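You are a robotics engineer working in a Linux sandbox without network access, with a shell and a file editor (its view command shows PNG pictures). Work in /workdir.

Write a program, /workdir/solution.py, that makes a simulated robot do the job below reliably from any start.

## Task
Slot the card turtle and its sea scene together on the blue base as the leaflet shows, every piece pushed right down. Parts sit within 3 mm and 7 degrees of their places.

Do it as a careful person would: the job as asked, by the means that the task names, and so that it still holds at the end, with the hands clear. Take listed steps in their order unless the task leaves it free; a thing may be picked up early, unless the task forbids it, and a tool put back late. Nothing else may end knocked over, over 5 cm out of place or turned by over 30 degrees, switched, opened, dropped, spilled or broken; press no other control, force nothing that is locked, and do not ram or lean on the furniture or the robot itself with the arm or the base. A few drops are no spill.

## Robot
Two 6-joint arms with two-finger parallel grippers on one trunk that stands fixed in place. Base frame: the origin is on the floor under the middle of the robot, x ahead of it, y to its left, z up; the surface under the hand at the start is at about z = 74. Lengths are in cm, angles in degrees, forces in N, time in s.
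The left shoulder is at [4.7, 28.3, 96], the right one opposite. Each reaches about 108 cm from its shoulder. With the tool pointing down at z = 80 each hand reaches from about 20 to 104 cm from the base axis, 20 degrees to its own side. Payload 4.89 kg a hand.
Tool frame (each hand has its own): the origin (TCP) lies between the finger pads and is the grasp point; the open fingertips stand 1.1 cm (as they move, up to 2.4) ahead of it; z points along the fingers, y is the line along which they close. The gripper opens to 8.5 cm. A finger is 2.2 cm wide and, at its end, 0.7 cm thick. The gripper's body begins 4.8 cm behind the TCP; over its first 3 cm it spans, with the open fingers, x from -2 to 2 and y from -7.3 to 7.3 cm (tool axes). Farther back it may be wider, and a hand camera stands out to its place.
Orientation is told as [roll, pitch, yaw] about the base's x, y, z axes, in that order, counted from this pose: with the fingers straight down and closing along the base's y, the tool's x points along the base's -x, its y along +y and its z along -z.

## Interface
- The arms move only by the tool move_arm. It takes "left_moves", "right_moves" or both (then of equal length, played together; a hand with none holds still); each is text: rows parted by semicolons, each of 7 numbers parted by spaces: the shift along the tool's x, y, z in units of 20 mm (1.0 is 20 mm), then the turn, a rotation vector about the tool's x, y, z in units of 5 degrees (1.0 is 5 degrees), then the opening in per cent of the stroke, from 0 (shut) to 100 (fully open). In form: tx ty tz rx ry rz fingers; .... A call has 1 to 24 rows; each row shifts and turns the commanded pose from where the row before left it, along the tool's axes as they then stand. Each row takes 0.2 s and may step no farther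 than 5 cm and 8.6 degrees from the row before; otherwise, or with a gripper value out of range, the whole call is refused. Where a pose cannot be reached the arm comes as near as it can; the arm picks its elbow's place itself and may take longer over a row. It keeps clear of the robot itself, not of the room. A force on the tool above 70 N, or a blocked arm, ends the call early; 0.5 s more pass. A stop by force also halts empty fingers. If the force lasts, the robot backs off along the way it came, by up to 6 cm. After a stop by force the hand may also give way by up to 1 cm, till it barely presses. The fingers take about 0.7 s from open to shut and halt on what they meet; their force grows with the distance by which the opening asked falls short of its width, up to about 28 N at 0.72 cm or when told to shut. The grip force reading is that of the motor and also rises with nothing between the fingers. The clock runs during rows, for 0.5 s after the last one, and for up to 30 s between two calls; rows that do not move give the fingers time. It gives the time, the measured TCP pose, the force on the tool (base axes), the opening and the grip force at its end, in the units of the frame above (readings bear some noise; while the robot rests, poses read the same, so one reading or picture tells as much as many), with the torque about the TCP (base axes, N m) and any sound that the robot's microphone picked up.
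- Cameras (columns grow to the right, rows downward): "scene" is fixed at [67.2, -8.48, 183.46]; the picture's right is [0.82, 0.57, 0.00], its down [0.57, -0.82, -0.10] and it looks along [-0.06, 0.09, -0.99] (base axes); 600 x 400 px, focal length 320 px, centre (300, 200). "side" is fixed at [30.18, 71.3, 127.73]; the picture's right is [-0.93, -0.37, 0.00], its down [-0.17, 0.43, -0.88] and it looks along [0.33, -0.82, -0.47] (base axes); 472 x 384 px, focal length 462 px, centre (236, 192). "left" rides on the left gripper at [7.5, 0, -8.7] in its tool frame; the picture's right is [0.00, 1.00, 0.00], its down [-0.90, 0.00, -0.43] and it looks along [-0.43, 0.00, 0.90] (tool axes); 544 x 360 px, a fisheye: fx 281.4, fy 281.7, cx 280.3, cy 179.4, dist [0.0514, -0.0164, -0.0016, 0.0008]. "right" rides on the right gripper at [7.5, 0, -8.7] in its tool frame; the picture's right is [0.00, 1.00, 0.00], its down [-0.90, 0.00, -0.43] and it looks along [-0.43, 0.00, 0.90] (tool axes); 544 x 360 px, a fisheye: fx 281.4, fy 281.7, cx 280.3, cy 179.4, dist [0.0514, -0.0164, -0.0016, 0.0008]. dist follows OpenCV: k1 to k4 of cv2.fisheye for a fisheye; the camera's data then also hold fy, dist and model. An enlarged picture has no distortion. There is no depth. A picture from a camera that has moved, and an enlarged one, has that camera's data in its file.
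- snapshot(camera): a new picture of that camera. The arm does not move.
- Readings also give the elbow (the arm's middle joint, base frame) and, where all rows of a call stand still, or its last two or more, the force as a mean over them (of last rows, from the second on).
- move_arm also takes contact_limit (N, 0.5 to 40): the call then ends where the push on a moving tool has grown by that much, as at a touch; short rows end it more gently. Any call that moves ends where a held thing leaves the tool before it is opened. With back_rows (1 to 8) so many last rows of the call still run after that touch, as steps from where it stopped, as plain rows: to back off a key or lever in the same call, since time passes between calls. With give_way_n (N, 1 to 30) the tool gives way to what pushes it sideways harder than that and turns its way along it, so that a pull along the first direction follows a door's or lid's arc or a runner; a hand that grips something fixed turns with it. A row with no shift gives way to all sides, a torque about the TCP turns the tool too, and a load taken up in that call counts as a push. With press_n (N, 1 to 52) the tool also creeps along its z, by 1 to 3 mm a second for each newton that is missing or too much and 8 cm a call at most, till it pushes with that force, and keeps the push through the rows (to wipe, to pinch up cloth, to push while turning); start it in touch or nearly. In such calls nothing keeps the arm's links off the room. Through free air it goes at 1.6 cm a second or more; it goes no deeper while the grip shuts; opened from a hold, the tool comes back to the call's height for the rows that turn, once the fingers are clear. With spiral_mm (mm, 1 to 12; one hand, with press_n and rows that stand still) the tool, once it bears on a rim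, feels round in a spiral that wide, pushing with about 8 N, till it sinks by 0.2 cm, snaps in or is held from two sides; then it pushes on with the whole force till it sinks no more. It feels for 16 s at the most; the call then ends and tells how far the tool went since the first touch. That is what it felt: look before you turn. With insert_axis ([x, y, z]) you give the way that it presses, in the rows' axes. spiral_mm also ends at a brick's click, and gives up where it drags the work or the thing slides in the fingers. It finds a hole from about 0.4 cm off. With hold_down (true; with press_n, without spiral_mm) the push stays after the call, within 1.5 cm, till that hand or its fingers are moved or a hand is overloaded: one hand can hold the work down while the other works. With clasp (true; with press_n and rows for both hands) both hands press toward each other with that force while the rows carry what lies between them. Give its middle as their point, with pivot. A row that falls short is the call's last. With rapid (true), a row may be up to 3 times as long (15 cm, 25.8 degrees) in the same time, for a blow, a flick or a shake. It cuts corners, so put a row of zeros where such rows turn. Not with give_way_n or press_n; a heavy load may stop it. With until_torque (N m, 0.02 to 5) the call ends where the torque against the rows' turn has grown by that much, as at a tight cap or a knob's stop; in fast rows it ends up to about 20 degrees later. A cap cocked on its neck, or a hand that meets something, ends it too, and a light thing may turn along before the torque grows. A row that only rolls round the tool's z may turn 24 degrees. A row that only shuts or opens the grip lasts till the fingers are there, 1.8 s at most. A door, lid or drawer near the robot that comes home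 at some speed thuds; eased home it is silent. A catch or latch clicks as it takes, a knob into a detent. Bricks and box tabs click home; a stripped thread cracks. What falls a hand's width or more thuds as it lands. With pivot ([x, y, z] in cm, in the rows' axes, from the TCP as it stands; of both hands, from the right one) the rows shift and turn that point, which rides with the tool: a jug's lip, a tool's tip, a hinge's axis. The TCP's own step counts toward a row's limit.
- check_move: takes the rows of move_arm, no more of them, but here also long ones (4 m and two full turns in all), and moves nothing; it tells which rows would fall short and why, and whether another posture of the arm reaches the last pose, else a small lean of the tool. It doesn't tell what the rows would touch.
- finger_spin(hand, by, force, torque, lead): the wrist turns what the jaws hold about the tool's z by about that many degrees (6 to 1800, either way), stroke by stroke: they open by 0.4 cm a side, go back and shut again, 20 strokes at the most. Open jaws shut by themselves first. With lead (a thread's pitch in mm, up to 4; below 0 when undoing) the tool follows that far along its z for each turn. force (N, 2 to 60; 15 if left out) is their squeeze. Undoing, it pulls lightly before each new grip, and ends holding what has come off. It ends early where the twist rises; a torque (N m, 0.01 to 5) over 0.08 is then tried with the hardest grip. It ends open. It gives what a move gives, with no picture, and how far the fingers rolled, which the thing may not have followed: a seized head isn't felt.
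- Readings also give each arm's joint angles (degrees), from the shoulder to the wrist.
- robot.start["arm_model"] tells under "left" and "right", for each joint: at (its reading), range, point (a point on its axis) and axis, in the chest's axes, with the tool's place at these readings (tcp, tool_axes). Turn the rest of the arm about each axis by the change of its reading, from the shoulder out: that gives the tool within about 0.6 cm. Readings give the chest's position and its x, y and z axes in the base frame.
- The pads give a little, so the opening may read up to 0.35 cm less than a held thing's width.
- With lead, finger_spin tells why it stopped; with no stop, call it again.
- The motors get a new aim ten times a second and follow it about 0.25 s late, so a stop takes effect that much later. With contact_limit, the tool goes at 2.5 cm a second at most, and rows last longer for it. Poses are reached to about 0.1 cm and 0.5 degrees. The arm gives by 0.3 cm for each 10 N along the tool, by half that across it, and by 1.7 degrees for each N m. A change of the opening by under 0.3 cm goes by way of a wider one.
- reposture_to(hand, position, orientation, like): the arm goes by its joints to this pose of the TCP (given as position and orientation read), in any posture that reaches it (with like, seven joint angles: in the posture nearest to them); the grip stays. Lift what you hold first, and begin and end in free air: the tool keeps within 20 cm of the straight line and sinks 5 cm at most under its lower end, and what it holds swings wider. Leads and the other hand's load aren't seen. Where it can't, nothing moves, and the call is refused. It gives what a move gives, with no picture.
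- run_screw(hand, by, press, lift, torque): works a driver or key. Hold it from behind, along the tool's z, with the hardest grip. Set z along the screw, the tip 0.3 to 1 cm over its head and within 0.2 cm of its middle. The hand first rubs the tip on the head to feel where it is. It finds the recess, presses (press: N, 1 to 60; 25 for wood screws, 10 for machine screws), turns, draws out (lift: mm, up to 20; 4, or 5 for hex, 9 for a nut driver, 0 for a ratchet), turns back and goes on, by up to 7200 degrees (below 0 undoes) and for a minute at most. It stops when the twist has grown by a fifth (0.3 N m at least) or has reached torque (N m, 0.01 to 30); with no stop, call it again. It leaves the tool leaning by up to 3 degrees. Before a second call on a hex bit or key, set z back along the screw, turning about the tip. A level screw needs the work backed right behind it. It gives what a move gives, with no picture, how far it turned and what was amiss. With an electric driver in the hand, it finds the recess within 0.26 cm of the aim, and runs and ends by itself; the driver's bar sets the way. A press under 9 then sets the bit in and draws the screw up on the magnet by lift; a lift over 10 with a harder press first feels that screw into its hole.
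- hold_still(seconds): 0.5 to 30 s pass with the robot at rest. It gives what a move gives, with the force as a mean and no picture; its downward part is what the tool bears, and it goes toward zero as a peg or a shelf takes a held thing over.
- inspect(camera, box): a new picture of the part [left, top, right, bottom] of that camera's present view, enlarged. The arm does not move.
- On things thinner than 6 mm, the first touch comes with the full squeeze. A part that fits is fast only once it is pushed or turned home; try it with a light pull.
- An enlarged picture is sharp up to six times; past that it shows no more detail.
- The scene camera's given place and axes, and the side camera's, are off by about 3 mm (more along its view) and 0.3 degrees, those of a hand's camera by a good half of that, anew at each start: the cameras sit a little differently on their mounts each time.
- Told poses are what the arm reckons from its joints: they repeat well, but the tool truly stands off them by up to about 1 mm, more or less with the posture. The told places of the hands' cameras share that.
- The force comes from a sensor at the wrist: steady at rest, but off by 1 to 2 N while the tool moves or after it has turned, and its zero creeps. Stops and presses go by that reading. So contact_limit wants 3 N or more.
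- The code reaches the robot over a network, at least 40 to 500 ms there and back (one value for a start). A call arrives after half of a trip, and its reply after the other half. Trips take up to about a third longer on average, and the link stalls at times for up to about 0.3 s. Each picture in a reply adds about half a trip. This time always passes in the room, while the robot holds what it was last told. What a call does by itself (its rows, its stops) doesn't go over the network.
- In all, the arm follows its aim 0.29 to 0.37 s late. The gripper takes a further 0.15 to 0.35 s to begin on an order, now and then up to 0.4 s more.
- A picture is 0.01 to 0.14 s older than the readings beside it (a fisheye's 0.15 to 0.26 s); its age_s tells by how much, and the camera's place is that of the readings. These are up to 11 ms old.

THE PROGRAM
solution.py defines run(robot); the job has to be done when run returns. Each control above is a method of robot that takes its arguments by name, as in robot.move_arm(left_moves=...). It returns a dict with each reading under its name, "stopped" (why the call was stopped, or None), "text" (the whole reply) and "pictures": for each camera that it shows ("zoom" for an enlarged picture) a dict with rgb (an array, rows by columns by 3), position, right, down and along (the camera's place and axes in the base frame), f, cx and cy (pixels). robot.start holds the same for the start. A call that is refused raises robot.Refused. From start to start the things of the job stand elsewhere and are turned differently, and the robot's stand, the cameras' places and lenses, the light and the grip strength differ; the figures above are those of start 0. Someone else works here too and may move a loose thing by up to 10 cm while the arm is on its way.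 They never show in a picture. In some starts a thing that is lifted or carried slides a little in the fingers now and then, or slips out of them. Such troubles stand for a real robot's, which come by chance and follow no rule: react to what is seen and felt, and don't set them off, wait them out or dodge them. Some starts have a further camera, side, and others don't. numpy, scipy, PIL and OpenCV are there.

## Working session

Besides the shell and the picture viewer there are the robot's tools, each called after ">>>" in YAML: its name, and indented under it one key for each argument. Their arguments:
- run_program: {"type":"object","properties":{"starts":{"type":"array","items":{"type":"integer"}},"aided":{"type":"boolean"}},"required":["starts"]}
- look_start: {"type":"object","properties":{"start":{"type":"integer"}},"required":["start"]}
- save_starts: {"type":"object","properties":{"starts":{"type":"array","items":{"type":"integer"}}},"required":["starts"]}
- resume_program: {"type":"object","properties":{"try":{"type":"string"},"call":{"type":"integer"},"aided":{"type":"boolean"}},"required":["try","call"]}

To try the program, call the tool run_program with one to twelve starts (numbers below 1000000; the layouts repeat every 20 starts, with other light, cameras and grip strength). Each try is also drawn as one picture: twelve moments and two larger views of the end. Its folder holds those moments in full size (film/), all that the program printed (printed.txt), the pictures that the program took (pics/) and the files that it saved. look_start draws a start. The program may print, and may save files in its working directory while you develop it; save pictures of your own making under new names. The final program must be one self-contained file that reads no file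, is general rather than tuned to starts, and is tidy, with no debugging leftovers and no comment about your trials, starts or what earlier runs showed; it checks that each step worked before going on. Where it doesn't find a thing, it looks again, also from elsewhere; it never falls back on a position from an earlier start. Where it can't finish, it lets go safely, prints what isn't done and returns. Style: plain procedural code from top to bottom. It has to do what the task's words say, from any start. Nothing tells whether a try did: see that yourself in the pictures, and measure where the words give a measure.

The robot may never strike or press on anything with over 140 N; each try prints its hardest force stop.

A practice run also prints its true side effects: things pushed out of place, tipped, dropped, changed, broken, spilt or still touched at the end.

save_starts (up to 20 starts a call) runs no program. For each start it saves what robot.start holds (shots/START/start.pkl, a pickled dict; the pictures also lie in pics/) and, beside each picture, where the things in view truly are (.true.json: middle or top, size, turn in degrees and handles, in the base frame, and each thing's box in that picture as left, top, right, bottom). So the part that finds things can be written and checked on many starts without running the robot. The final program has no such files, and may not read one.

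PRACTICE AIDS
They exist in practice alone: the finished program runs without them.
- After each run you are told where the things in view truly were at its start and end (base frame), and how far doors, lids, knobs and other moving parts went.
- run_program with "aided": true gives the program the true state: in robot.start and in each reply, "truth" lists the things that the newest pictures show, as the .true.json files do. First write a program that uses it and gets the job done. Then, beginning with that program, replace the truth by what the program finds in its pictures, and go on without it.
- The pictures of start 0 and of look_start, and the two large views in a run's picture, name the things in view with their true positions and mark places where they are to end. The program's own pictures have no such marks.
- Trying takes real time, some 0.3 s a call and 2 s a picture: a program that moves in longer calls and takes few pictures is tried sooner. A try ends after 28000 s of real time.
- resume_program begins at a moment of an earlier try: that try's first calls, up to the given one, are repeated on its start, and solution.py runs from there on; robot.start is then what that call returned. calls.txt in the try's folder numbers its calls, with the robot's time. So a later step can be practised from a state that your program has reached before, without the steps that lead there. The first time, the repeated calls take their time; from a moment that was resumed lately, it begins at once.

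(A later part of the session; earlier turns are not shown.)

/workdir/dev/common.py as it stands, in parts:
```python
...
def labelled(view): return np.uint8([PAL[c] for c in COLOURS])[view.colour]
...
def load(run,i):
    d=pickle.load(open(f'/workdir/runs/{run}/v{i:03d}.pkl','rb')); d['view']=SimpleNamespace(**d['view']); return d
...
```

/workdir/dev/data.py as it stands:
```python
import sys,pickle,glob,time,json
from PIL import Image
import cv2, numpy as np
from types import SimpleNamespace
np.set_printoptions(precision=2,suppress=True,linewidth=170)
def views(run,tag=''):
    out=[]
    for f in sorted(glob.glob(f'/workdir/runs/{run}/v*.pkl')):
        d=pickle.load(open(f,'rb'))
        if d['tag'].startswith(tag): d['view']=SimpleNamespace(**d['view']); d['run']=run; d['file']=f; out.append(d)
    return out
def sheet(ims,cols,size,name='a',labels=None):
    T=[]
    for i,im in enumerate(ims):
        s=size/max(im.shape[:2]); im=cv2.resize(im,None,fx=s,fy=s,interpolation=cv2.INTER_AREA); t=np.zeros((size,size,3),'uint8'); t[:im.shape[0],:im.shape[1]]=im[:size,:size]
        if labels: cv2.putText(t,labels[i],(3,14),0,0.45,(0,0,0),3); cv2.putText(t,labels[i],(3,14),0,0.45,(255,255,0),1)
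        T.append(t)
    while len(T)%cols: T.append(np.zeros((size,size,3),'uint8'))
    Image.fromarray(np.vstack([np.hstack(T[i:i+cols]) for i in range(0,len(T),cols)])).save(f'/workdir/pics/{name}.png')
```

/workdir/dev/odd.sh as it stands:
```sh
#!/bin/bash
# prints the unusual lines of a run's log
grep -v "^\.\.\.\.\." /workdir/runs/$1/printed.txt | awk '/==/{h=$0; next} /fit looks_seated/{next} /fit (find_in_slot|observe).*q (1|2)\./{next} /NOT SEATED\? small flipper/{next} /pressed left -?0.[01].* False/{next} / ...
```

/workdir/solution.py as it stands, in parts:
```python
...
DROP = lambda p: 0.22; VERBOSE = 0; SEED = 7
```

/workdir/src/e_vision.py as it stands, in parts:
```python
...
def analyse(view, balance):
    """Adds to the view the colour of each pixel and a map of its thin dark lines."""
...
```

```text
..........................................................................................................................................................................................................................................................................................................................................................................................................................................................................................................................................................................................................................................................................................................................................................................................................................................................................................................................................................................................................................................................................................................................................................................................................................................................................................................................................................................................................................................................................................................................................................................................................................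.........................................................................................................................................................................................................................................................................................................................................................................................................................................................................................................................................................................................................................................................................................................................................................................................................................................................................................................................................................................

start 56: the program ran to its end; ended at 1668 s after 800 calls; force stops 0; side effects: none; picture: runs/032_start56/film.png
truly, at the start (base frame, cm): long shell rib middle [70.6, 39.9, 79.2], turned -90.0 degrees; short shell rib middle [59.0, 39.7, 78.9], turned -90.0 degrees; short shell rib middle [59.0, -25.7, 78.9], turned -90.0 degrees; large shell arch middle [64.8, 39.7, 78.7], turned -90.0 degrees; medium shell arch middle [53.2, 40.3, 78.5], turned -90.0 degrees; medium shell arch middle [53.2, -25.3, 78.5], turned -90.0 degrees; small shell arch middle [47.4, 39.3, 78.0], turned -90.0 degrees; small shell arch middle [47.4, -24.9, 78.0], turned -90.0 degrees; turtle head middle [64.8, 28.7, 78.9], turned -90.0 degrees; turtle tail middle [47.4, -16.3, 77.4], turned -90.0 degrees; large flipper middle [53.2, 29.0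, 77.6], turned -90.0 degrees; large flipper middle [64.8, -18.4, 77.6], turned -90.0 degrees; small flipper middle [47.4, 30.3, 77.2], turned -90.0 degrees; small flipper middle [53.2, -15.0, 77.2], turned -90.0 degrees; seaweed frond middle [70.6, 26.7, 80.7], turned -90.0 degrees; seaweed frond middle [70.6, -15.3, 80.7], turned -90.0 degrees
truly, at the end (base frame, cm): long shell rib middle [59.0, 7.1, 79.2], turned -89.0 degrees; short shell rib middle [62.0, 7.1, 78.9], turned -89.0 degrees; short shell rib middle [56.0, 7.1, 78.9], turned -89.0 degrees; large shell arch middle [59.1, 7.1, 79.7], turned -180.0 degrees; medium shell arch middle [59.0, 9.8, 79.5], turned 1.0 degrees; medium shell arch middle [59.1, 4.4, 79.5], turned 0.0 degrees; small shell arch middle [59.0, 12.5, 79.0], turned 0.0 degrees; small shell arch middle [59.1, 1.7, 79.0], turned 0.0 degrees; turtle head middle [59.0, 17.7, 78.9], turned -90.0 degrees; turtle tail middle [59.0, -2.7, 77.4], turned -90.0 degrees; large flipper middle [51.7, 11.4, 77.6], turned -90.0 degrees; large flipper middle [66.3, 11.5, 77.6], turned -90.0 degrees; small flipper middle [51.7, 1.9, 77.2], turned -90.0 degrees; small flipper middle [66.3, 2.0, 77.2], turned -90.0 degrees; seaweed frond middle [69.1, 17.9, 80.7], turned -90.0 degrees; seaweed frond middle [69.1, -3.7, 80.7], turned -90.0 degrees
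................................................................................................................................................................................................................................................................................................................................................................................................................................................................................................................................................................................................................................................................................................................................................................................................................................................................................................................................................................................................................................................................................................................................................................................................................................................................................................................................................................................................................................................................................................................................................................................................................................................................................................................................................................................................................................................................................................................................................................................................................................................................................................................................................................................................................................................................................................................................................................................................................................................................................................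...................................................................................................

start 57: the program ran to its end; ended at 2957 s after 1385 calls; force stops 0; side effects: none; picture: runs/032_start57/film.png
truly, at the start (base frame, cm): long shell rib middle [75.6, 29.9, 79.2], turned -90.0 degrees; short shell rib middle [64.0, 29.7, 78.9], turned -90.0 degrees; short shell rib middle [64.0, -35.7, 78.9], turned -90.0 degrees; large shell arch middle [69.8, 29.7, 78.7], turned -90.0 degrees; medium shell arch middle [58.2, 30.3, 78.5], turned -90.0 degrees; medium shell arch middle [58.2, -35.3, 78.5], turned -90.0 degrees; small shell arch middle [52.4, 29.3, 78.0], turned -90.0 degrees; small shell arch middle [52.4, -34.9, 78.0], turned -90.0 degrees; turtle head middle [69.8, 18.7, 78.9], turned -90.0 degrees; turtle tail middle [52.4, -26.3, 77.4], turned -90.0 degrees; large flipper middle [58.2, 19.1, 77.6], turned -90.0 degrees; large flipper middle [69.8, -28.4, 77.6], turned -90.0 degrees; small flipper middle [52.4, 20.3, 77.2], turned -90.0 degrees; small flipper middle [58.2, -25.0, 77.2], turned -90.0 degrees; seaweed frond middle [75.6, 16.7, 80.7], turned -90.0 degrees; seaweed frond middle [75.6, -25.3, 80.7], turned -90.0 degrees
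truly, at the end (base frame, cm): long shell rib middle [64.0, -2.9, 79.2], turned -90.0 degrees; short shell rib middle [67.0, -2.9, 78.9], turned -90.0 degrees; short shell rib middle [64.0, -35.7, 78.9], turned -90.0 degrees; large shell arch middle [69.8, 29.7, 78.7], turned -90.0 degrees; medium shell arch middle [58.2, 30.3, 78.5], turned -90.0 degrees; medium shell arch middle [58.2, -35.3, 78.5], turned -90.0 degrees; small shell arch middle [52.4, 29.3, 78.0], turned -90.0 degrees; small shell arch middle [52.4, -34.9, 78.0], turned -90.0 degrees; turtle head middle [69.5, 18.8, 78.9], turned -90.0 degrees; turtle tail middle [52.4, -26.3, 77.4], turned -90.0 degrees; large flipper middle [58.2, 19.1, 77.6], turned -90.0 degrees; large flipper middle [69.8, -28.4, 77.6], turned -90.0 degrees; small flipper middle [52.4, 20.3, 77.2], turned -90.0 degrees; small flipper middle [58.2, -25.0, 77.2], turned -90.0 degrees; seaweed frond middle [75.6, 16.7, 80.7], turned -90.0 degrees; seaweed frond middle [75.6, -25.3, 80.7], turned -90.0 degrees
....................................................................................................................................................................................................................................................................................................................................................................................................................................................................................................................................................................................................................................................................................................................................................................................................................................................................................................................................................................................................................................................................................................................................................................................................................................................................................................................................................................................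...............................................................................................................................................................................................................................................................................................................................................................................................................................................................................................................................................................................................................................................................................................................................................................................................................................................................................................................................................................................................................................................................................................................................................................................................................

start 58: the program ran to its end; ended at 1212 s after 644 calls; force stops 0; side effects: none; picture: runs/032_start58/film.png
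truly, at the start (base frame, cm): long shell rib middle [75.6, 39.9, 79.2], turned -90.0 degrees; short shell rib middle [64.0, 39.7, 78.9], turned -90.0 degrees; short shell rib middle [64.0, -25.7, 78.9], turned -90.0 degrees; large shell arch middle [69.8, 39.7, 78.7], turned -90.0 degrees; medium shell arch middle [58.2, 40.3, 78.5], turned -90.0 degrees; medium shell arch middle [58.2, -25.3, 78.5], turned -90.0 degrees; small shell arch middle [52.4, 39.3, 78.0], turned -90.0 degrees; small shell arch middle [52.4, -24.9, 78.0], turned -90.0 degrees; turtle head middle [69.8, 28.7, 78.9], turned -90.0 degrees; turtle tail middle [52.4, -16.3, 77.4], turned -90.0 degrees; large flipper middle [58.2, 29.0, 77.6], turned -90.0 degrees; large flipper middle [69.8, -18.5, 77.6], turned -90.0 degrees; small flipper middle [52.4, 30.3, 77.2], turned -90.0 degrees; small flipper middle [58.2, -15.0, 77.2], turned -90.0 degrees; seaweed frond middle [75.6, 26.7, 80.7], turned -90.0 degrees; seaweed frond middle [75.6, -15.3, 80.7], turned -90.0 degrees
truly, at the end (base frame, cm): long shell rib middle [63.9, 7.1, 79.2], turned -90.0 degrees; short shell rib middle [66.9, 7.1, 78.9], turned -90.0 degrees; short shell rib middle [60.9, 7.1, 78.9], turned -90.0 degrees; large shell arch middle [64.0, 7.1, 79.7], turned 0.0 degrees; medium shell arch middle [64.0, 9.8, 79.5], turned 180.0 degrees; medium shell arch middle [64.0, 4.4, 79.5], turned -180.0 degrees; small shell arch middle [63.9, 12.5, 79.0], turned 0.0 degrees; small shell arch middle [63.9, 1.7, 79.0], turned 0.0 degrees; turtle head middle [63.9, 17.6, 78.9], turned -90.0 degrees; turtle tail middle [63.9, -2.6, 77.4], turned -90.0 degrees; large flipper middle [56.6, 11.5, 77.6], turned -90.0 degrees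; large flipper middle [71.2, 11.5, 77.6], turned -90.0 degrees; small flipper middle [56.6, 2.0, 77.2], turned -90.0 degrees; small flipper middle [71.2, 1.9, 77.2], turned -89.0 degrees; seaweed frond middle [74.0, 17.9, 80.7], turned -90.0 degrees; seaweed frond middle [74.0, -3.7, 80.7], turned -90.0 degrees
......................................................................................................................................................................................................................................................................................................................................................................................................................................................................................................................................................................................................................................................................................................................................................................................................................................................................................................................................................................................................................................................................................................................................................................................................................................................................................................................................................................................................................................................................................................................................................................................................................................................................................................................................................................................................................................................................................................................................................................................................................................................................................................................................................................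.............................................................................................................................................................................................................................................................................................................................................................................................................................

start 59: the program ran to its end; ended at 1326 s after 675 calls; force stops 0; side effects: none; picture: runs/032_start59/film.png
truly, at the start (base frame, cm): long shell rib middle [65.6, 39.9, 79.2], turned -90.0 degrees; short shell rib middle [54.0, 39.7, 78.9], turned -90.0 degrees; short shell rib middle [54.0, -25.7, 78.9], turned -90.0 degrees; large shell arch middle [59.8, 39.7, 78.7], turned -90.0 degrees; medium shell arch middle [48.2, 40.3, 78.5], turned -90.0 degrees; medium shell arch middle [48.2, -25.3, 78.5], turned -90.0 degrees; small shell arch middle [42.4, 39.3, 78.0], turned -90.0 degrees; small shell arch middle [42.4, -24.9, 78.0], turned -90.0 degrees; turtle head middle [59.8, 28.7, 78.9], turned -90.0 degrees; turtle tail middle [42.4, -16.3, 77.4], turned -90.0 degrees; large flipper middle [48.2, 29.0, 77.6], turned -90.0 degrees; large flipper middle [59.8, -18.4, 77.6], turned -90.0 degrees; small flipper middle [42.4, 30.3, 77.2], turned -90.0 degrees; small flipper middle [48.2, -15.0, 77.2], turned -90.0 degrees; seaweed frond middle [65.6, 26.7, 80.7], turned -90.0 degrees; seaweed frond middle [65.6, -15.3, 80.7], turned -90.0 degrees
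truly, at the end (base frame, cm): long shell rib middle [53.9, 7.1, 79.2], turned -90.0 degrees; short shell rib middle [56.9, 7.1, 78.9], turned -90.0 degrees; short shell rib middle [50.9, 7.1, 78.9], turned -90.0 degrees; large shell arch middle [53.9, 7.1, 79.7], turned -180.0 degrees; medium shell arch middle [54.0, 9.8, 79.5], turned 180.0 degrees; medium shell arch middle [53.9, 4.4, 79.5], turned -180.0 degrees; small shell arch middle [54.0, 12.5, 79.0], turned 180.0 degrees; small shell arch middle [53.9, 1.7, 79.0], turned 0.0 degrees; turtle head middle [54.0, 17.7, 78.9], turned -90.0 degrees; turtle tail middle [53.9, -2.7, 77.4], turned -90.0 degrees; large flipper middle [46.7, 11.5, 77.6], turned -90.0 degrees; large flipper middle [61.2, 11.4, 77.6], turned -90.0 degrees; small flipper middle [46.6, 2.0, 77.2], turned -90.0 degrees; small flipper middle [61.2, 1.9, 77.2], turned -90.0 degrees; seaweed frond middle [64.1, 17.9, 80.7], turned -90.0 degrees; seaweed frond middle [64.0, -3.7, 80.7], turned -90.0 degrees
....................................................................................................................................................................................................................................................................................................................................................................................................................................................................................................................................................................................................................................................................................................................................................................................................................................................................................................................................................................................................................................................................................................................................................................................................................................................................................................................................................................................................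...............................................................................................................................................................................................................................................................................................................................................................................................................................................................................................................................................................................................................................................................................................................................................................................................................................................................................................................................................................................................................................................................................................................................................................................................

start 60: the program ran to its end; ended at 1127 s after 636 calls; force stops 0; side effects: none; picture: runs/032_start60/film.png
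truly, at the start (base frame, cm): long shell rib middle [75.6, 24.9, 79.2], turned -90.0 degrees; short shell rib middle [64.0, 24.7, 78.9], turned -90.0 degrees; short shell rib middle [64.0, -40.7, 78.9], turned -90.0 degrees; large shell arch middle [69.8, 24.7, 78.7], turned -90.0 degrees; medium shell arch middle [58.2, 25.3, 78.5], turned -90.0 degrees; medium shell arch middle [58.2, -40.3, 78.5], turned -90.0 degrees; small shell arch middle [52.4, 24.3, 78.0], turned -90.0 degrees; small shell arch middle [52.4, -39.9, 78.0], turned -90.0 degrees; turtle head middle [69.8, 13.7, 78.9], turned -90.0 degrees; turtle tail middle [52.4, -31.3, 77.4], turned -90.0 degrees; large flipper middle [58.2, 14.0, 77.6], turned -90.0 degrees; large flipper middle [69.8, -33.5, 77.6], turned -90.0 degrees; small flipper middle [52.4, 15.3, 77.2], turned -90.0 degrees; small flipper middle [58.2, -30.0, 77.2], turned -90.0 degrees; seaweed frond middle [75.6, 11.7, 80.7], turned -90.0 degrees; seaweed frond middle [75.6, -30.3, 80.7], turned -90.0 degrees
truly, at the end (base frame, cm): long shell rib middle [64.1, -7.9, 79.2], turned -90.0 degrees; short shell rib middle [67.1, -7.9, 78.9], turned -90.0 degrees; short shell rib middle [61.1, -7.9, 78.9], turned -90.0 degrees; large shell arch middle [64.1, -8.0, 79.7], turned -180.0 degrees; medium shell arch middle [64.1, -5.2, 79.5], turned -180.0 degrees; medium shell arch middle [64.1, -10.6, 79.5], turned -180.0 degrees; small shell arch middle [64.1, -2.6, 79.0], turned 180.0 degrees; small shell arch middle [64.0, -13.3, 79.0], turned -180.0 degrees; turtle head middle [64.0, 2.7, 78.9], turned -90.0 degrees; turtle tail middle [64.0, -17.7, 77.4], turned -90.0 degrees; large flipper middle [56.8, -3.6, 77.6],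 turned -90.0 degrees; large flipper middle [71.3, -3.5, 77.6], turned -90.0 degrees; small flipper middle [56.8, -13.1, 77.2], turned -90.0 degrees; small flipper middle [71.3, -13.1, 77.2], turned -90.0 degrees; seaweed frond middle [74.1, 2.8, 80.7], turned -90.0 degrees; seaweed frond middle [74.2, -18.7, 80.7], turned -90.0 degrees
.............................................................................................................................................................................................................................................................................................................................................................................................................................................................................................................................................................................................................................................................................................................................................................................................................................................................................................................................................................................................................................................................................................................................................................................................................................................................................................................................................................................................................................................................................................................................................................................................................................................................................................................................................................................................................................................................................................................................................................................................................................................................................................................................................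......................................................................................................................................................................................................................................................................................................................................................................................................................................................

start 61: the program ran to its end; ended at 2322 s after 1103 calls; force stops 0; side effects: none; picture: runs/032_start61/film.png
truly, at the start (base frame, cm): long shell rib middle [70.6, 34.9, 79.2], turned -90.0 degrees; short shell rib middle [59.0, 34.7, 78.9], turned -90.0 degrees; short shell rib middle [59.0, -30.7, 78.9], turned -90.0 degrees; large shell arch middle [64.8, 34.7, 78.7], turned -90.0 degrees; medium shell arch middle [53.2, 35.3, 78.5], turned -90.0 degrees; medium shell arch middle [53.2, -30.3, 78.5], turned -90.0 degrees; small shell arch middle [47.4, 34.3, 78.0], turned -90.0 degrees; small shell arch middle [47.4, -29.9, 78.0], turned -90.0 degrees; turtle head middle [64.8, 23.7, 78.9], turned -90.0 degrees; turtle tail middle [47.4, -21.3, 77.4], turned -90.0 degrees; large flipper middle [53.2, 24.0, 77.6], turned -90.0 degrees; large flipper middle [64.8, -23.5, 77.6], turned -90.0 degrees; small flipper middle [47.4, 25.3, 77.2], turned -90.0 degrees; small flipper middle [53.2, -20.0, 77.2], turned -90.0 degrees; seaweed frond middle [70.6, 21.7, 80.7], turned -90.0 degrees; seaweed frond middle [70.6, -20.3, 80.7], turned -90.0 degrees
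truly, at the end (base frame, cm): long shell rib middle [58.9, 1.9, 79.2], turned -90.0 degrees; short shell rib middle [55.9, 1.9, 78.9], turned -90.0 degrees; short shell rib middle [61.9, 1.9, 78.9], turned -90.0 degrees; large shell arch middle [58.9, 1.9, 79.7], turned 180.0 degrees; medium shell arch middle [58.9, 4.6, 79.5], turned 180.0 degrees; medium shell arch middle [58.9, -0.8, 79.5], turned -180.0 degrees; small shell arch middle [58.9, 9.7, 76.4], turned 1.0 degrees; small shell arch middle [59.0, -3.5, 79.0], turned 0.0 degrees; turtle head middle [64.8, 23.7, 78.9], turned -90.0 degrees; turtle tail middle [47.3, -21.3, 77.4], turned -90.0 degrees; large flipper middle [53.1, 24.0, 77.6], turned -90.0 degrees; large flipper middle [64.7, -23.5, 77.6], turned -90.0 degrees; small flipper middle [47.4, 25.3, 77.2], turned -90.0 degrees; small flipper middle [53.1, -20.0, 77.2], turned -90.0 degrees; seaweed frond middle [70.6, 21.7, 80.7], turned -90.0 degrees; seaweed frond middle [70.5, -20.3, 80.7], turned -90.0 degrees
................................................................................................................................................................................................................................................................................................................................................................................................................................................................................................................................................................................................................................................................................................................................................................................................................................................................................................................................................................................................................................................................................................................................................................................................................................................................................................................................................................................................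...................................................................................................................................................................................................................................................................................................................................................................................................................................................................................................................................................................................................................................................................................................................................................................................................................................................................................................................................................................................................................................................................................................................................................................................................

start 62: the program ran to its end; ended at 1466 s after 736 calls; force stops 0; side effects: none; picture: runs/032_start62/film.png
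truly, at the start (base frame, cm): long shell rib middle [75.6, 39.9, 79.2], turned -90.0 degrees; short shell rib middle [64.0, 39.7, 78.9], turned -90.0 degrees; short shell rib middle [64.0, -25.7, 78.9], turned -90.0 degrees; large shell arch middle [69.8, 39.7, 78.7], turned -90.0 degrees; medium shell arch middle [58.2, 40.3, 78.5], turned -90.0 degrees; medium shell arch middle [58.2, -25.3, 78.5], turned -90.0 degrees; small shell arch middle [52.4, 39.3, 78.0], turned -90.0 degrees; small shell arch middle [52.4, -24.9, 78.0], turned -90.0 degrees; turtle head middle [69.8, 28.7, 78.9], turned -90.0 degrees; turtle tail middle [52.4, -16.3, 77.4], turned -90.0 degrees; large flipper middle [58.2, 29.0, 77.6], turned -90.0 degrees; large flipper middle [69.8, -18.5, 77.6], turned -90.0 degrees; small flipper middle [52.4, 30.3, 77.2], turned -90.0 degrees; small flipper middle [58.2, -15.0, 77.2], turned -90.0 degrees; seaweed frond middle [75.6, 26.7, 80.7], turned -90.0 degrees; seaweed frond middle [75.6, -15.3, 80.7], turned -90.0 degrees
truly, at the end (base frame, cm): long shell rib middle [64.0, 7.0, 79.2], turned -90.0 degrees; short shell rib middle [67.0, 7.0, 78.9], turned -91.0 degrees; short shell rib middle [61.0, 7.0, 78.9], turned -90.0 degrees; large shell arch middle [63.9, 7.0, 79.7], turned 0.0 degrees; medium shell arch middle [64.0, 9.7, 79.5], turned -180.0 degrees; medium shell arch middle [63.9, 4.3, 79.5], turned 0.0 degrees; small shell arch middle [64.0, 12.4, 79.0], turned 0.0 degrees; small shell arch middle [63.9, 1.6, 79.0], turned 0.0 degrees; turtle head middle [63.9, 17.6, 78.9], turned -90.0 degrees; turtle tail middle [63.9, -2.7, 77.4], turned -90.0 degrees; large flipper middle [56.6, 11.5, 77.6], turned -90.0 degrees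; large flipper middle [71.2, 11.5, 77.6], turned -90.0 degrees; small flipper middle [56.7, 1.9, 77.2], turned -90.0 degrees; small flipper middle [71.3, 1.9, 77.2], turned -90.0 degrees; seaweed frond middle [74.3, 17.8, 80.7], turned -90.0 degrees; seaweed frond middle [74.1, -3.7, 80.7], turned -90.0 degrees
......................................................................................................................................................................................................................................................................................................................................................................................................................................................................................................................................................................................................................................................................................................................................................................................................................................................................................................................................................................................................................................................................................................................................................................................................................................................................................................................................................................................................................................................................................................................................................................................................................................................................................................................................................................................................................................................................................................................................................................................................................................................................................................................................................................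.............................................................................................................................................................................................................................................................................................................................................................................................................................
```

```bash
cd /workdir; for d in runs/032_*; do echo $d drops $(grep -c "DROP" $d/printed.txt) left $(grep -c "left the tool\|not in the" $d/printed.txt) $(grep "^real\|TIME CAP\|^All\|^Not in\|^Stopped" $d/printed.txt | cut -c1-90); done; dev/odd.sh 032_start57 200 | cut -c1-200 | head -90
```

```text
runs/032_start49 drops 2 left 0 All pieces are in place. real 2930.279151201248
runs/032_start52 drops 3 left 2 All pieces are in place. real 3010.6843371391296
runs/032_start53 drops 5 left 2 All pieces are in place. real 3867.9344408512115
runs/032_start54 drops 4 left 0 All pieces are in place. real 2770.378488779068
runs/032_start55 drops 7 left 4 All pieces are in place. real 3566.3396348953247
runs/032_start56 drops 6 left 0 All pieces are in place. real 3170.9922308921814
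runs/032_start57 drops 1 left 0 TIME CAP
runs/032_start58 drops 3 left 0 All pieces are in place. real 2675.50275015831
runs/032_start59 drops 3 left 0 All pieces are in place. real 2950.190511226654
runs/032_start60 drops 2 left 0 All pieces are in place. real 2608.5454676151276
runs/032_start61 drops 2 left 0 TIME CAP
runs/032_start62 drops 3 left 0 All pieces are in place. real 3008.198902130127
 145 survey missing ['short rib'] 30
 183 == long rib [0. 0.] v33 real 533
 205 DROP [-29.14 10.16 16.84]
long rib: dropped on purpose
 220 base [0.15 0.03]
 237 search [-31.01 10.86 1. ] v37 q 1.18 s 0.98 mid [-27.63 12.44 0.01] u[ 0.81 -0.59 0 ] n[0 0 1.] []
 268 search [-27.63 12.44 0.01] v41 q 1.58 s 1.31 mid [-27.64 12.41 0.09] u[ 0.81 -0.59 0 ] n[0 0. 1.] []
 268 plan left cost 4.21 width 6.2 depth 0.15 lean 0 tip [-4.37 2.89 -0.63] ax [ 0. 0. -1.] open 7.6
 286 took [ 0.01 -0.06 0.09 -0.07 0.1 0.06] 6.19 [-0.7, 1.0, 1.3]
 288 meet [-27.14 4.2 8.88] lean 45 taker tip [-0.5 3.41 0 ] [ 0. -1. -0.]
 325 handed over
 368 == short rib [ 0. -3.] v44 real 962
 377 base [0.12 0. ]
 396 search [0. 0. 1.] v47 q 0.00 s 0.00 mid [ 15.44 -18.3 12.38] u[-0.23 0.44 -0.87] n[ 0.95 0.29 -0.1 ] []
 420 search [-29 0 1] v50 q 0.00 s 0.00 mid [-13.76 -14.78 9.02] u[ 0. -1. 0.] n[-1. 0 -0.] []
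 445 search [0 0 1] v53 q 0.00 s 0.00 mid [ 12.89 -20.78 11.81] u[ 0.04 0.99 -0.17] n[ 0.9 -0.1 -0.42] []
 466 search [29 0 1] v56 q 0.17 s 0.05 mid [32.76 0.07 2.65] u[ 1. 0 0.01] n[0 -1. -0.01] []
 492 search [-29 14 1] v59 q 0.00 s 0.00 mid [-9.68 -3.16 1.43] u[ 0.84 -0.54 0. ] n[ 0. 0. -1.] []
 517 search [ 0 14 1] v62 q 0.00 s 0.00 mid [13.2 -1.67 12.78] u[0.08 0.42 0.91] n[ 0.56 -0.77 0.3 ] []
 537 search [29 14 1] v65 q -0.00 s -0.00 mid [39.87 -3.98 12.68] u[-0.78 0.34 -0.52] n[0.19 0.93 0.32] []
 562 search [-29 -14 1] v68 q 0.00 s 0.00 mid [-47.58 -20.22 13.09] u[-0.64 0.17 0.75] n[ 0.01 -0.97 0.23] []
 587 search [ 0 -14 1] v71 q 0.07 s 0.01 mid [-0.35 1.42 3.15] u[0.99 0.13 0.02] n[ 0.13 -0.98 0.13] []
 606 search [ 29 -14 1] v74 q 0.18 s 0.08 mid [32.81 0.12 2.48] u[ 1. 0 0.04] n[0 -1. 0.01] []
short rib: it is nowhere to be seen
 618 base [0.11 0.02]
 638 search [0. 0. 1.] v78 q 0.00 s 0.00 mid [ 6.44 17.16 13.03] u[-0.25 0.85 -0.46] n[ 0.87 -0.01 -0.49] []
 661 search [-29 0 1] v81 q 0.00 s 0.00 mid [-10.96 -13.36 4.62] u[0.95 0.23 0.19] n[ 0.1 -0.85 0.52] []
 686 search [0 0 1] v84 q 0.00 s 0.00 mid [16.28 15.88 10.54] u[-1. 0 0.] n[0 0 -1.] []
 707 search [29 0 1] v87 q 0.16 s 0.05 mid [32.74 0.05 2.55] u[ 1. 0. -0.] n[ 0. -1. -0.02] []
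 735 search [-29 14 1] v90 q 0.00 s 0.00 mid [-8.8 3.42 1.48] u[ 0.98 0.21 0 ] n[ 0. 0 1.] []
 761 search [ 0 14 1] v93 q 0.00 s 0.00 mid [11.17 -5.29 8.42] u[0.64 0.73 0.24] n[-0.62 0.67 -0.41] []
 782 search [29 14 1] v96 q 0.01 s 0.00 mid [37.26 -3.84 13.87] u[-0.89 0.22 -0.4 ] n[0.07 0.93 0.36] []
 807 search [-29 -14 1] v99 q 0.00 s 0.00 mid [-48.05 -24.03 9.52] u[-0.8 0.35 -0.49] n[-0.22 -0.93 -0.31] []
 832 search [ 0 -14 1] v102 q 0.07 s 0.01 mid [-0.37 1.43 3.1 ] u[0.99 0.13 0.02] n[ 0.13 -0.98 0.14] []
 852 search [ 29 -14 1] v105 q 0.20 s 0.08 mid [32.68 0.21 2.49] u[ 1. 0.01 -0.02] n[ 0.01 -1. -0.05] []
short rib: it is nowhere to be seen
 866 base [0.18 0.07]
 886 search [0. 0. 1.] v109 q 0.00 s 0.00 mid [-14.24 20.3 11.43] u[ 0.51 -0.85 0.11] n[-0.83 -0.52 -0.19] []
 910 search [-29 0 1] v112 q 0.00 s 0.00 mid [-7.62 -9.91 3.04] u[0.85 0.52 0. ] n[ 0. 0. -1.] []
 937 search [0 0 1] v115 q 0.00 s 0.00 mid [13.17 16.42 10.44] u[-0.84 0.52 0.16] n[-0.22 -0.05 -0.98] []
 958 search [29 0 1] v118 q 0.16 s 0.05 mid [32.86 0.05 2.58] u[-1. 0 -0.01] n[0 1. 0.01] []
 984 search [-29 14 1] v121 q 0.00 s 0.00 mid [-16.8 -6.49 8.76] u[-0.22 -0.98 0. ] n[ 0. 0 -1.] []
1012 search [ 0 14 1] v124 q 0.00 s 0.00 mid [10.97 1.06 16.54] u[-0.13 0.4 0.91] n[ 0.45 -0.79 0.41] []
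1033 search [29 14 1] v127 q 0.03 s 0.00 mid [34.71 -3.05 13.06] u[ 1. -0.02 0.01] n[-0.02 -0.93 -0.37] []
1058 search [-29 -14 1] v130 q 0.00 s 0.00 mid [-14.36 -30.22 2.28] u[0.14 0.98 0.13] n[ 0.86 -0.19 0.47] []
1083 search [ 0 -14 1] v133 q 0.07 s 0.01 mid [-0.38 1.42 3.15] u[0.99 0.14 0.02] n[ 0.13 -0.98 0.13] []
1103 search [ 29 -14 1] v136 q 0.20 s 0.09 mid [32.73 0.18 2.4 ] u[1. 0. 0.02] n[ 0. -1. -0.02] []
short rib: it is nowhere to be seen
1116 base [ 0.12 0 ]
1136 search [0. 0. 1.] v140 q 0.00 s 0.00 mid [ 13.89 -21.75 10.22] u[ 0.11 0.99 -0.09] n[-0.32 -0.05 -0.95] []
1160 search [-29 0 1] v143 q 0.00 s 0.00 mid [-14.53 -13.85 6.89] u[-0.27 -0.51 -0.82] n[ 0.93 0.08 -0.36] []
1187 search [0 0 1] v146 q 0.00 s 0.00 mid [15.57 13.47 14.91] u[-0.13 0.55 -0.83] n[-0.99 -0.03 0.14] []
1208 search [29 0 1] v149 q 0.15 s 0.04 mid [32.8 0.08 2.63] u[ 1. 0 -0.] n[0 -1. -0.01] []
1234 search [-29 14 1] v152 q 0.00 s 0.00 mid [-49.11 13.24 11.59] u[ 0.72 -0.69 -0.02] n[-0.69 -0.72 -0.1 ] []
1260 search [ 0 14 1] v155 q 0.00 s 0.00 mid [-20.95 0.64 10.44] u[ 0.95 -0.31 0. ] n[ 0. 0. -1.] []
1281 search [29 14 1] v158 q 0.01 s 0.00 mid [34.18 -3.43 15.5 ] u[ 0.28 0.24 -0.93] n[0.09 0.96 0.28] []
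1307 search [-29 -14 1] v161 q 0.00 s 0.00 mid [-13.14 -31.56 7.62] u[ 0.39 -0.12 0.91] n[ 0.88 -0.26 -0.4 ] []
1332 search [ 0 -14 1] v164 q 0.08 s 0.01 mid [-0.38 1.43 3.15] u[0.99 0.14 0.01] n[ 0.13 -0.98 0.12] []
1352 search [ 29 -14 1] v167 q 0.19 s 0.08 mid [32.88 0.27 2.34] u[-1. 0.01 -0.04] n[0.01 1. 0.02] []
short rib: it is nowhere to be seen
1365 base [0.12 0.03]
1385 search [0. 0. 1.] v171 q 0.00 s 0.00 mid [ 9.29 19.27 10.59] u[-0.65 -0.76 0. ] n[ 0. 0 -1.] []
1410 search [-29 0 1] v174 q 0.00 s 0.00 mid [-13.18 -18.95 4.74] u[ 0.33 -0.79 -0.52] n[0.88 0.05 0.47] []
1435 search [0 0 1] v177 q 0.00 s 0.00 mid [-14.84 19.64 11.26] u[-0.37 -0.91 -0.19] n[ 0.07 0.18 -0.98] []
1456 search [29 0 1] v180 q 0.18 s 0.05 mid [32.77 0.04 2.58] u[-1. -0.01 -0.02] n[-0.01 1. 0.01] []
1481 search [-29 14 1] v183 q 0.00 s 0.00 mid [-13.45 -6.65 7.74] u[0.26 0.96 0.1 ] n[ 0.64 -0.1 -0.76] []
1507 search [ 0 14 1] v186 q 0.00 s 0.00 mid [12.91 -4.41 10.66] u[ 0.8 -0.14 -0.58] n[-0.55 0.23 -0.81] []
1528 search [29 14 1] v189 q -0.00 s -0.00 mid [34.51 -2.32 12.23] u[ 0.79 0 0.62] n[-0.19 0.95 0.24] []
1553 search [-29 -14 1] v192 q 0.00 s 0.00 mid [-13.51 -22.83 5.95] u[ 0.07 0.11 -0.99] n[-0.9 0.43 -0.02] []
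1578 search [ 0 -14 1] v195 q 0.08 s 0.01 mid [-0.35 1.41 3.11] u[0.99 0.13 0.02] n[ 0.13 -0.98 0.13] []
1598 search [ 29 -14 1] v198 q 0.20 s 0.09 mid [32.78 0.06 2.52] u[ 1. -0.01 0.01] n[-0.01 -1. 0.02] []
short rib: it is nowhere to be seen
1612 base [0.1 0.05]
1634 search [0. 0. 1.] v202 q 0.00 s 0.00 mid [ 13.89 -21.75 10.22] u[ 0.11 0.99 -0.09] n[-0.32 -0.05 -0.95] []
1658 search [-29 0 1] v205 q 0.00 s 0.00 mid [-10.28 -15.45 3.58] u[ 0.75 0.19 -0.64] n[0.09 0.92 0.38] []
1684 search [0 0 1] v208 q 0.00 s 0.00 mid [11.1 20.25 11.67] u[ 0.12 -0.99 0.1 ] n[ 0.99 0.11 -0.1 ] []
1705 search [29 0 1] v211 q 0.17 s 0.05 mid [32.82 0.07 2.63] u[-1. -0.01 0.02] n[-0.01 1. 0.02] []
1731 search [-29 14 1] v214 q 0.00 s 0.00 mid [-13.1 -0.42 9.69] u[-0.25 0.06 0.97] n[0.84 0.52 0.18] []
1757 search [ 0 14 1] v217 q 0.00 s 0.00 mid [-16.46 4.49 16.01] u[-0.1 -0.28 0.96] n[0.81 0.54 0.24] []
1779 search [29 14 1] v220 q 0.03 s 0.00 mid [31.67 -3.74 15.77] u[ 0.31 0.3 -0.9 ] n[0.04 0.94 0.33] []
1804 search [-29 -14 1] v223 q 0.00 s 0.00 mid [-12.84 -28.53 11.44] u[-0.26 -0.71 -0.66] n[ 0.93 0. -0.37] []
1830 search [ 0 -14 1] v226 q 0.07 s 0.01 mid [-0.35 1.44 3.12] u[0.99 0.14 0.01] n[ 0.14 -0.98 0.13] []
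1850 search [ 29 -14 1] v229 q 0.19 s 0.08 mid [32.75 0.14 2.42] u[ 1. -0.01 0.04] n[-0.01 -1. -0.01] []
short rib: it is nowhere to be seen
1862 base [0.18 0.05]
1882 search [0. 0. 1.] v233 q 0.00 s 0.00 mid [ 15.5 -20.6 12.25] u[ 0.1 0.88 -0.46] n[-0.19 -0.44 -0.88] []
1906 search [-29 0 1] v236 q 0.00 s 0.00 mid [-11.72 -17.06 9.28] u[-0.85 -0.52 0 ] n[0 0. 1.] []
1931 search [0 0 1] v239 q 0.00 s 0.00 mid [15.25 18.48 10.54] u[-0.7 -0.71 -0.03] n[ 0.01 -0.06 1. ] []
1953 search [29 0 1] v242 q 0.19 s 0.05 mid [32.74 0.06 2.56] u[ 1. 0 0.01] n[0 -1. -0.02] []
1978 search [-29 14 1] v245 q 0.00 s 0.00 mid [-10.52 0.01 4.29] u[-0.28 0.96 0 ] n[0. 0. 1.] []
```

```bash
cd /workdir && cat dev/common.py; grep -n "left \[\|right \[" runs/032_start57/printed.txt | head -3; dev/odd.sh 032_start61 220 | head -60
```

```text
import sys; sys.path.insert(0,'/workdir/dev')
from data import *
import glob as _g
for _f in sorted(_g.glob('/workdir/src/*.py')): exec(compile(open(_f).read(),_f,'exec'))
P = [('long', 'left', 11.6, 32.9, 0, 0, 4.6, 0), ('short', 'left', 0, 32.7, -3, 0, 3.9, 0), ('short', 'right', 0, -32.7, 3, 0, 3.9, 0),
     ('large', 'left', 5.8, 32.7, 0, 0, 4.2, 1.5), ('medium', 'left', -5.8, 33.3, 0, 2.7, 3.9, 1.5), ('medium', 'right', -5.8, -32.3, 0, -2.7, 3.9, -1.5),
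     ('small', 'left', -11.6, 32.3, 0, 5.4, 2.7, 1.5), ('small', 'right', -11.6, -31.9, 0, -5.4, 2.7, -1.5),
     ('head', 'left', 5.8, 21.25, 0, 10.1, 4.2, 0.4), ('tail', 'right', -11.6, -23.15, 0, -9.6, 0.9, 0),
     ('lflip', 'left', -5.8, 22.25, -7.3, 4.6, 1.7, 0), ('sflip', 'right', -5.8, -21.85, -7.3, -5.0, 1.1, 0),
     ('lflip', 'right', 5.8, -25.35, 7.3, 4.6, 1.7, 0), ('sflip', 'left', -11.6, 23.4, 7.3, -5.0, 1.1, 0),
     ('sign', 'right', 11.6, -32.9, 10.1, 0, 9.0, 0), ('weed', 'left', 11.6, 19.7, 10.1, 10.8, 6.8, 0), ('weed', 'right', 11.6, -22.3, 10.1, -10.8, 6.8, 0),
     ('star', 'left', 0, 20.85, -10.1, 10.8, 1.9, 0), ('coral', 'right', 5.8, -33.3, -10.1, -0.4, 2.0, 0), ('fish', 'right', 0, -20.9, -10.1, -10.6, 1.9, 0)]
LONG={'long':'long rib','short':'short rib','large':'large arch','medium':'medium arch','small':'small arch','head':'head','tail':'tail','lflip':'large flipper','sflip':'small flipper','sign':'sign','weed':'seaweed','star':'starfish','coral':'coral','fish':'fish'}
def rack_pose(k):
    nm,h,rx,ry=P[k][:4]; return shift(-ry,rx,-1.0 if abs(P[k][7])>1 else 0)@turn('x',90)
def face(view,T,ur,vr,res,side=0.15):
    g=plane_grid(np.arange(*ur,res),np.arange(vr[1],vr[0],-res))+(0,0,side); return sample(view.rgb,project(view,place(T,g)))
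def gridded(im,ur,vr,res):
    im=im.copy()
    for u in range(int(np.ceil(ur[0])),int(ur[1])+1):
        for v in range(int(np.ceil(vr[0])),int(vr[1])+1): cv2.circle(im,(int(round((u-ur[0])/res)),int(round((vr[1]-v)/res))),1,(255,0,255) if u and v else (255,255,255),-1)
    return im
def balanced(run):
    A=views(run)
    for h in HANDS:
        c=np.mean([np.median(sample(d['view'].rgb,project(d['view'],plane_grid(np.arange(-10,10,1.),np.arange(-9,9,1.)))).reshape(-1,3),0) for d in A if d['tag']=='cal' and d['hand']==h],0)
        for d in A:
            if d['hand']==h: d['balance']=np.array(BASE_BLUE)/c
    return A
def overlay(view,kind,T,im=None,col=(255,0,255)):
    im=view.rgb.copy() if im is None else im; side=np.sign(place(inverse(T),view.pose[:3,3])[2])*0.15
    for p in project(view,place(T,kind.lines+(0,0,side))): cv2.circle(im,(int(p[0]*16),int(p[1]*16)),12,col,-1,cv2.LINE_AA,4)
    cv2.polylines(im,[np.int32(project(view,place(T,kind.outline+(0,0,side)))*16)],True,(0,0,255),1,cv2.LINE_AA,4); return im
def target_pose(k):
    nm,h,rx,ry,px,py,tip,off=P[k]; return shift(-py,px,0)@turn('z',90*(abs(off)>1))@UPRIGHT
PAL=dict(dark=(0,0,0),teal=(0,150,150),green=(0,110,0),lime=(150,230,60),yellow=(240,220,0),orange=(255,130,0),brown=(120,50,20),red=(255,0,0),pink=(255,130,200),purple=(130,0,220),white=(230,230,230),wood=(200,180,140),blue=(110,170,230),pale=(128,128,128),tan=(170,130,90))
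def labelled(view): return np.uint8([PAL[c] for c in COLOURS])[view.colour]
def fake_job(x0=64,y0=0,done=0):
    st=pickle.load(open('/workdir/shots/0/start.pkl','rb'))
    job=SimpleNamespace(robot=SimpleNamespace(start=st),reading=dict(st),base=dict.fromkeys(HANDS,shift(x0,y0,76.3)@turn('z',-90)),opening=dict.fromkeys(HANDS,1.0),aim={},arm={h:measure_arm(st,h) for h in HANDS},
        mount={h:inverse(told_pose(st,h))@camera_pose(st['pictures'][h]) for h in HANDS},pieces=[],room=np.eye(4))
    order=[2,0,1,3,4,5,6,7,8,9,12,13,10,11,14,15,16,18,17,19]
    for i,(k,(name,x,y)) in enumerate(zip(order,LEAFLET)):
        kind=KINDS[name]; T=shift(x,y,0)@turn('z',0 if kind.tab else 90)@UPRIGHT
        if name=='small flipper': k=11 if y>0 else 13
        job.pieces.append(SimpleNamespace(kind=kind,place=T,pose=T if i<done else rack_pose(k),standing=True,failed=[],hand=None,grip=None))
    for h in HANDS: fake_set(job,h,shift(37*SIDE[h],-14,25)@pointing_down(0))
    return job
def fake_set(job,h,T):
    W=job.base[h]@T; job.aim[h]=W; job.reading[h+'_position']=W[:3,3]; job.reading[h+'_orientation']=Rotation.from_matrix(W[:3,:3]@np.diag([-1.,1,-1])).as_euler('xyz',degrees=True)
def load(run,i):
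    d=pickle.load(open(f'/workdir/runs/{run}/v{i:03d}.pkl','rb')); d['view']=SimpleNamespace(**d['view']); return d
def job_of(d):
    st=d['state']; job=fake_job(); job.base=st['base']; job.aim=st['aim']; job.opening=st['opening']; job.balance=st['balance']; job.reading=st['reading']
    job.pieces=[SimpleNamespace(**dict(p,kind=KINDS[p['kind']])) for p in st['pieces']]
    return job,(job.pieces[st['cur']] if st['cur'] is not None else None)
1:  26 left [64.08 -2.88 76.44] [ 0.23  0.08  0.08 -0.    0.06 -0.23]
2:  52 right [63.91 -2.97 76.29] [-0.1  -0.   -0.25  0.17 -0.11  0.08]
 76 == short rib [0. 3.] v18 real 317
 138 pressed left 0.49 False [ 0.12 -0.15 -0.49 -0.83 -0.54 -0.05]
 151 stop ['build', 'insert', 'press_home'] right stopped in row 12 (right hand): it sank and bears again, or is held from two sides; the co [0.15 3.05 6.19] 0.32
 151 pressed left -0.09 True [ 0.22 -0.05 0.09 0.07 -0.14 -0.55]
 295 == medium arch [-2.7 0. ] v32 real 866
 316 DROP [-22.46 -4.23 16.93]
medium arch: dropped on purpose
 328 base [0.05 0.03]
 344 search [-27.89 -5.06 1. ] v36 q 1.23 s 0.53 mid [-21.15 -3.89 2.09] u[ 0.98 0.21 0 ] n[ 0.13 -0.62 -0.78] []
 372 search [-21.15 -3.89 2.09] v40 q 1.99 s 1.09 mid [-21.1 -3.93 2.14] u[ 0.98 0.22 0 ] n[ 0.13 -0.61 -0.78] []
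 372 plan left cost 3.10 width 0.3 depth 2.40 lean 15 tip [ 4.5 3.31 0 ] ax [ 0. -1. -0.] open 3.8
 385 took [-0.02 0.38 -0.39 -1.45 0.11 -0.01] 1.15 [4.2, 2.1, 8.7]
 427 pressed left 0.29 False [ 0.02 0.09 -0.19 0.46 1.22 0.19]
 487 == small arch [-5.4 0. ] v46 real 1296
 512 DROP [-5.84 1.3 14.31]
small arch: dropped on purpose
 527 base [ 0.07 -0.01]
 543 search [-19.06 -5.18 1. ] v50 q 1.16 s 0.82 mid [-8.83 0.12 0.06] u[0.01 1. 0. ] n[0. 0. 1.] []
 570 search [-8.83 0.12 0.06] v54 q 1.74 s 1.35 mid [-8.81 0.05 0.15] u[0.01 1. 0. ] n[0. 0. 1.] []
 570 plan None
 570 push_free
 570 push [-10.61, 4.86, 2.49]), array([-8.9 , -1.52, 2.49]), array([-7.26, -5.75, 0.15]), array([0., 0., 1.]))
 582 drv [-10.63 4.87 3.08] [0.0, 0.5, -0.5] 0.0 
 585 drv [-10.63 4.92 2.34] [-0.1, -0.2, 0.8] 0.0 stopped in row 10 (left hand): the force on the to
 586 drv [-10.63 4.91 2.35] [-0.1, -0.1, 0.4] 0.0 
 588 drv [-10.33 3.69 2.41] [2.3, 1.1, -0.4] 0.0 stopped in row 7 (left hand): the force on the too
 590 drv [-10.35 3.65 10.33] [0.1, 0.1, -0.6] 0.0 
 594 base [ 0.05 -0.05]
 610 search [-7.26 -5.75 1. ] v58 q 1.10 s 0.70 mid [-8.55 -0.23 0.14] u[-0.03 1. 0. ] n[0 0 1.] []
 637 search [-8.55 -0.23 0.14] v62 q 1.83 s 1.37 mid [-8.52 -0.25 0.17] u[-0.03 1. 0 ] n[0. 0. 1.] []
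 637 plan None
 637 push_free
 637 push [-7.53, -5.94, 2.49]), array([-8.54, -2.18, 2.49]), array([-9.37, 2.94, 0.15]), array([0., 0., 1.]))
 655 drv [-7.57 -5.92 3.12] [0.1, 0.0, -0.1] 0.0 
 658 drv [-7.58 -5.91 2.36] [0.1, -0.6, 0.8] 0.0 stopped in row 10 (left hand): the force on the to
 659 drv [-7.58 -5.91 2.36] [-0.1, -0.3, 0.4] 0.0 
 660 drv [-7.93 -4.81 2.37] [-3.1, 0.8, -0.5] 0.0 stopped in row 7 (left hand): the force on the too
 663 drv [-7.84 -4.8 10.37] [0.0, 0.5, -0.7] 0.0 
 668 base [0.03 0.05]
 683 search [-9.37 2.94 1. ] v66 q 1.16 s 0.90 mid [-8.58 0.23 0.12] u[ 0.01 1. 0 ] n[0 0. 1.] []
 711 search [-8.58 0.23 0.12] v70 q 1.78 s 1.35 mid [-8.53 0.19 0.19] u[0.01 1. 0. ] n[0 0 1.] []
 711 plan None
 711 push_free
 711 push [-7.63, 5.9 , 2.49]), array([-8.64, 2.13, 2.49]), array([-9.38, -3. , 0.15]), array([-0., -0., 1.]))
 724 drv [-7.58 5.84 3.11] [0.2, 0.3, 0.2] 0.0 
 727 drv [-7.56 5.88 2.33] [-0.3, 0.1, 1.0] 0.0 stopped in row 10 (left hand): the force on the to
 728 drv [-7.56 5.88 2.33] [0.3, 0.0, 0.1] 0.0 
 730 drv [-7.96 4.69 2.41] [2.0, 0.7, -0.2] 0.0 stopped in row 7 (left hand): the force on the too
 732 drv [-7.96 4.69 10.3 ] [-0.1, 0.1, -0.3] 0.0 
 738 base [ 0.07 -0.05]
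 753 search [-9.38 -3. 1. ] v74 q 1.12 s 0.75 mid [-8.59 -0.19 0.09] u[-0.02 1. 0 ] n[0. 0. 1.] []
 781 search [-8.59 -0.19 0.09] v78 q 1.76 s 1.32 mid [-8.52 -0.25 0.17] u[-0.01 1. 0 ] n[0 0 1.] []
 781 plan None
 781 push_free
 781 push [-7.59, -5.95, 2.49]), array([-8.6 , -2.18, 2.49]), array([-9.37, 2.94, 0.15]), array([-0., -0., 1.]))
 793 drv [-7.55 -5.98 3.16] [-0.7, -0.2, 0.1] 0.0 
 796 drv [-7.55 -5.99 2.35] [0.4, -0.2, 0.3] 0.0 stopped in row 10 (left hand): the force on the to
 797 drv [-7.55 -5.99 2.35] [0.0, 0.4, 0.0] 0.0 
 799 drv [-7.98 -4.79 2.4 ] [-2.5, 1.1, 0.0] 0.0 stopped in row 7 (left hand): the force on the too
 801 drv [-7.98 -4.8 10.37] [-0.3, 0.1, -0.3] 0.0 
```

```bash
cd /workdir && cat > /tmp/v.py <<'EOF'
exec(open('/workdir/dev/common.py').read())
ims=[]
for i in (13,16,55):
    d=load('032_start57',i); v=d['view']; analyse(v,d['balance']); print(i,d['hand'],d['tag'],d['balance'],v.rgb.shape)
    ims.append(np.vstack([cv2.resize(v.rgb,(520,520)),cv2.resize(labelled(v),(520,520),interpolation=0)]))
cv2.imwrite('/tmp/a.png',np.hstack(ims)[...,::-1])
EOF
python /tmp/v.py
```

```text
13 left survey [1.35 1.21 1.25] (544, 544, 3)
16 right survey [1.15 1.27 1.45] (544, 544, 3)
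55 right build hunt search_around [1.15 1.27 1.45] (544, 544, 3)
```

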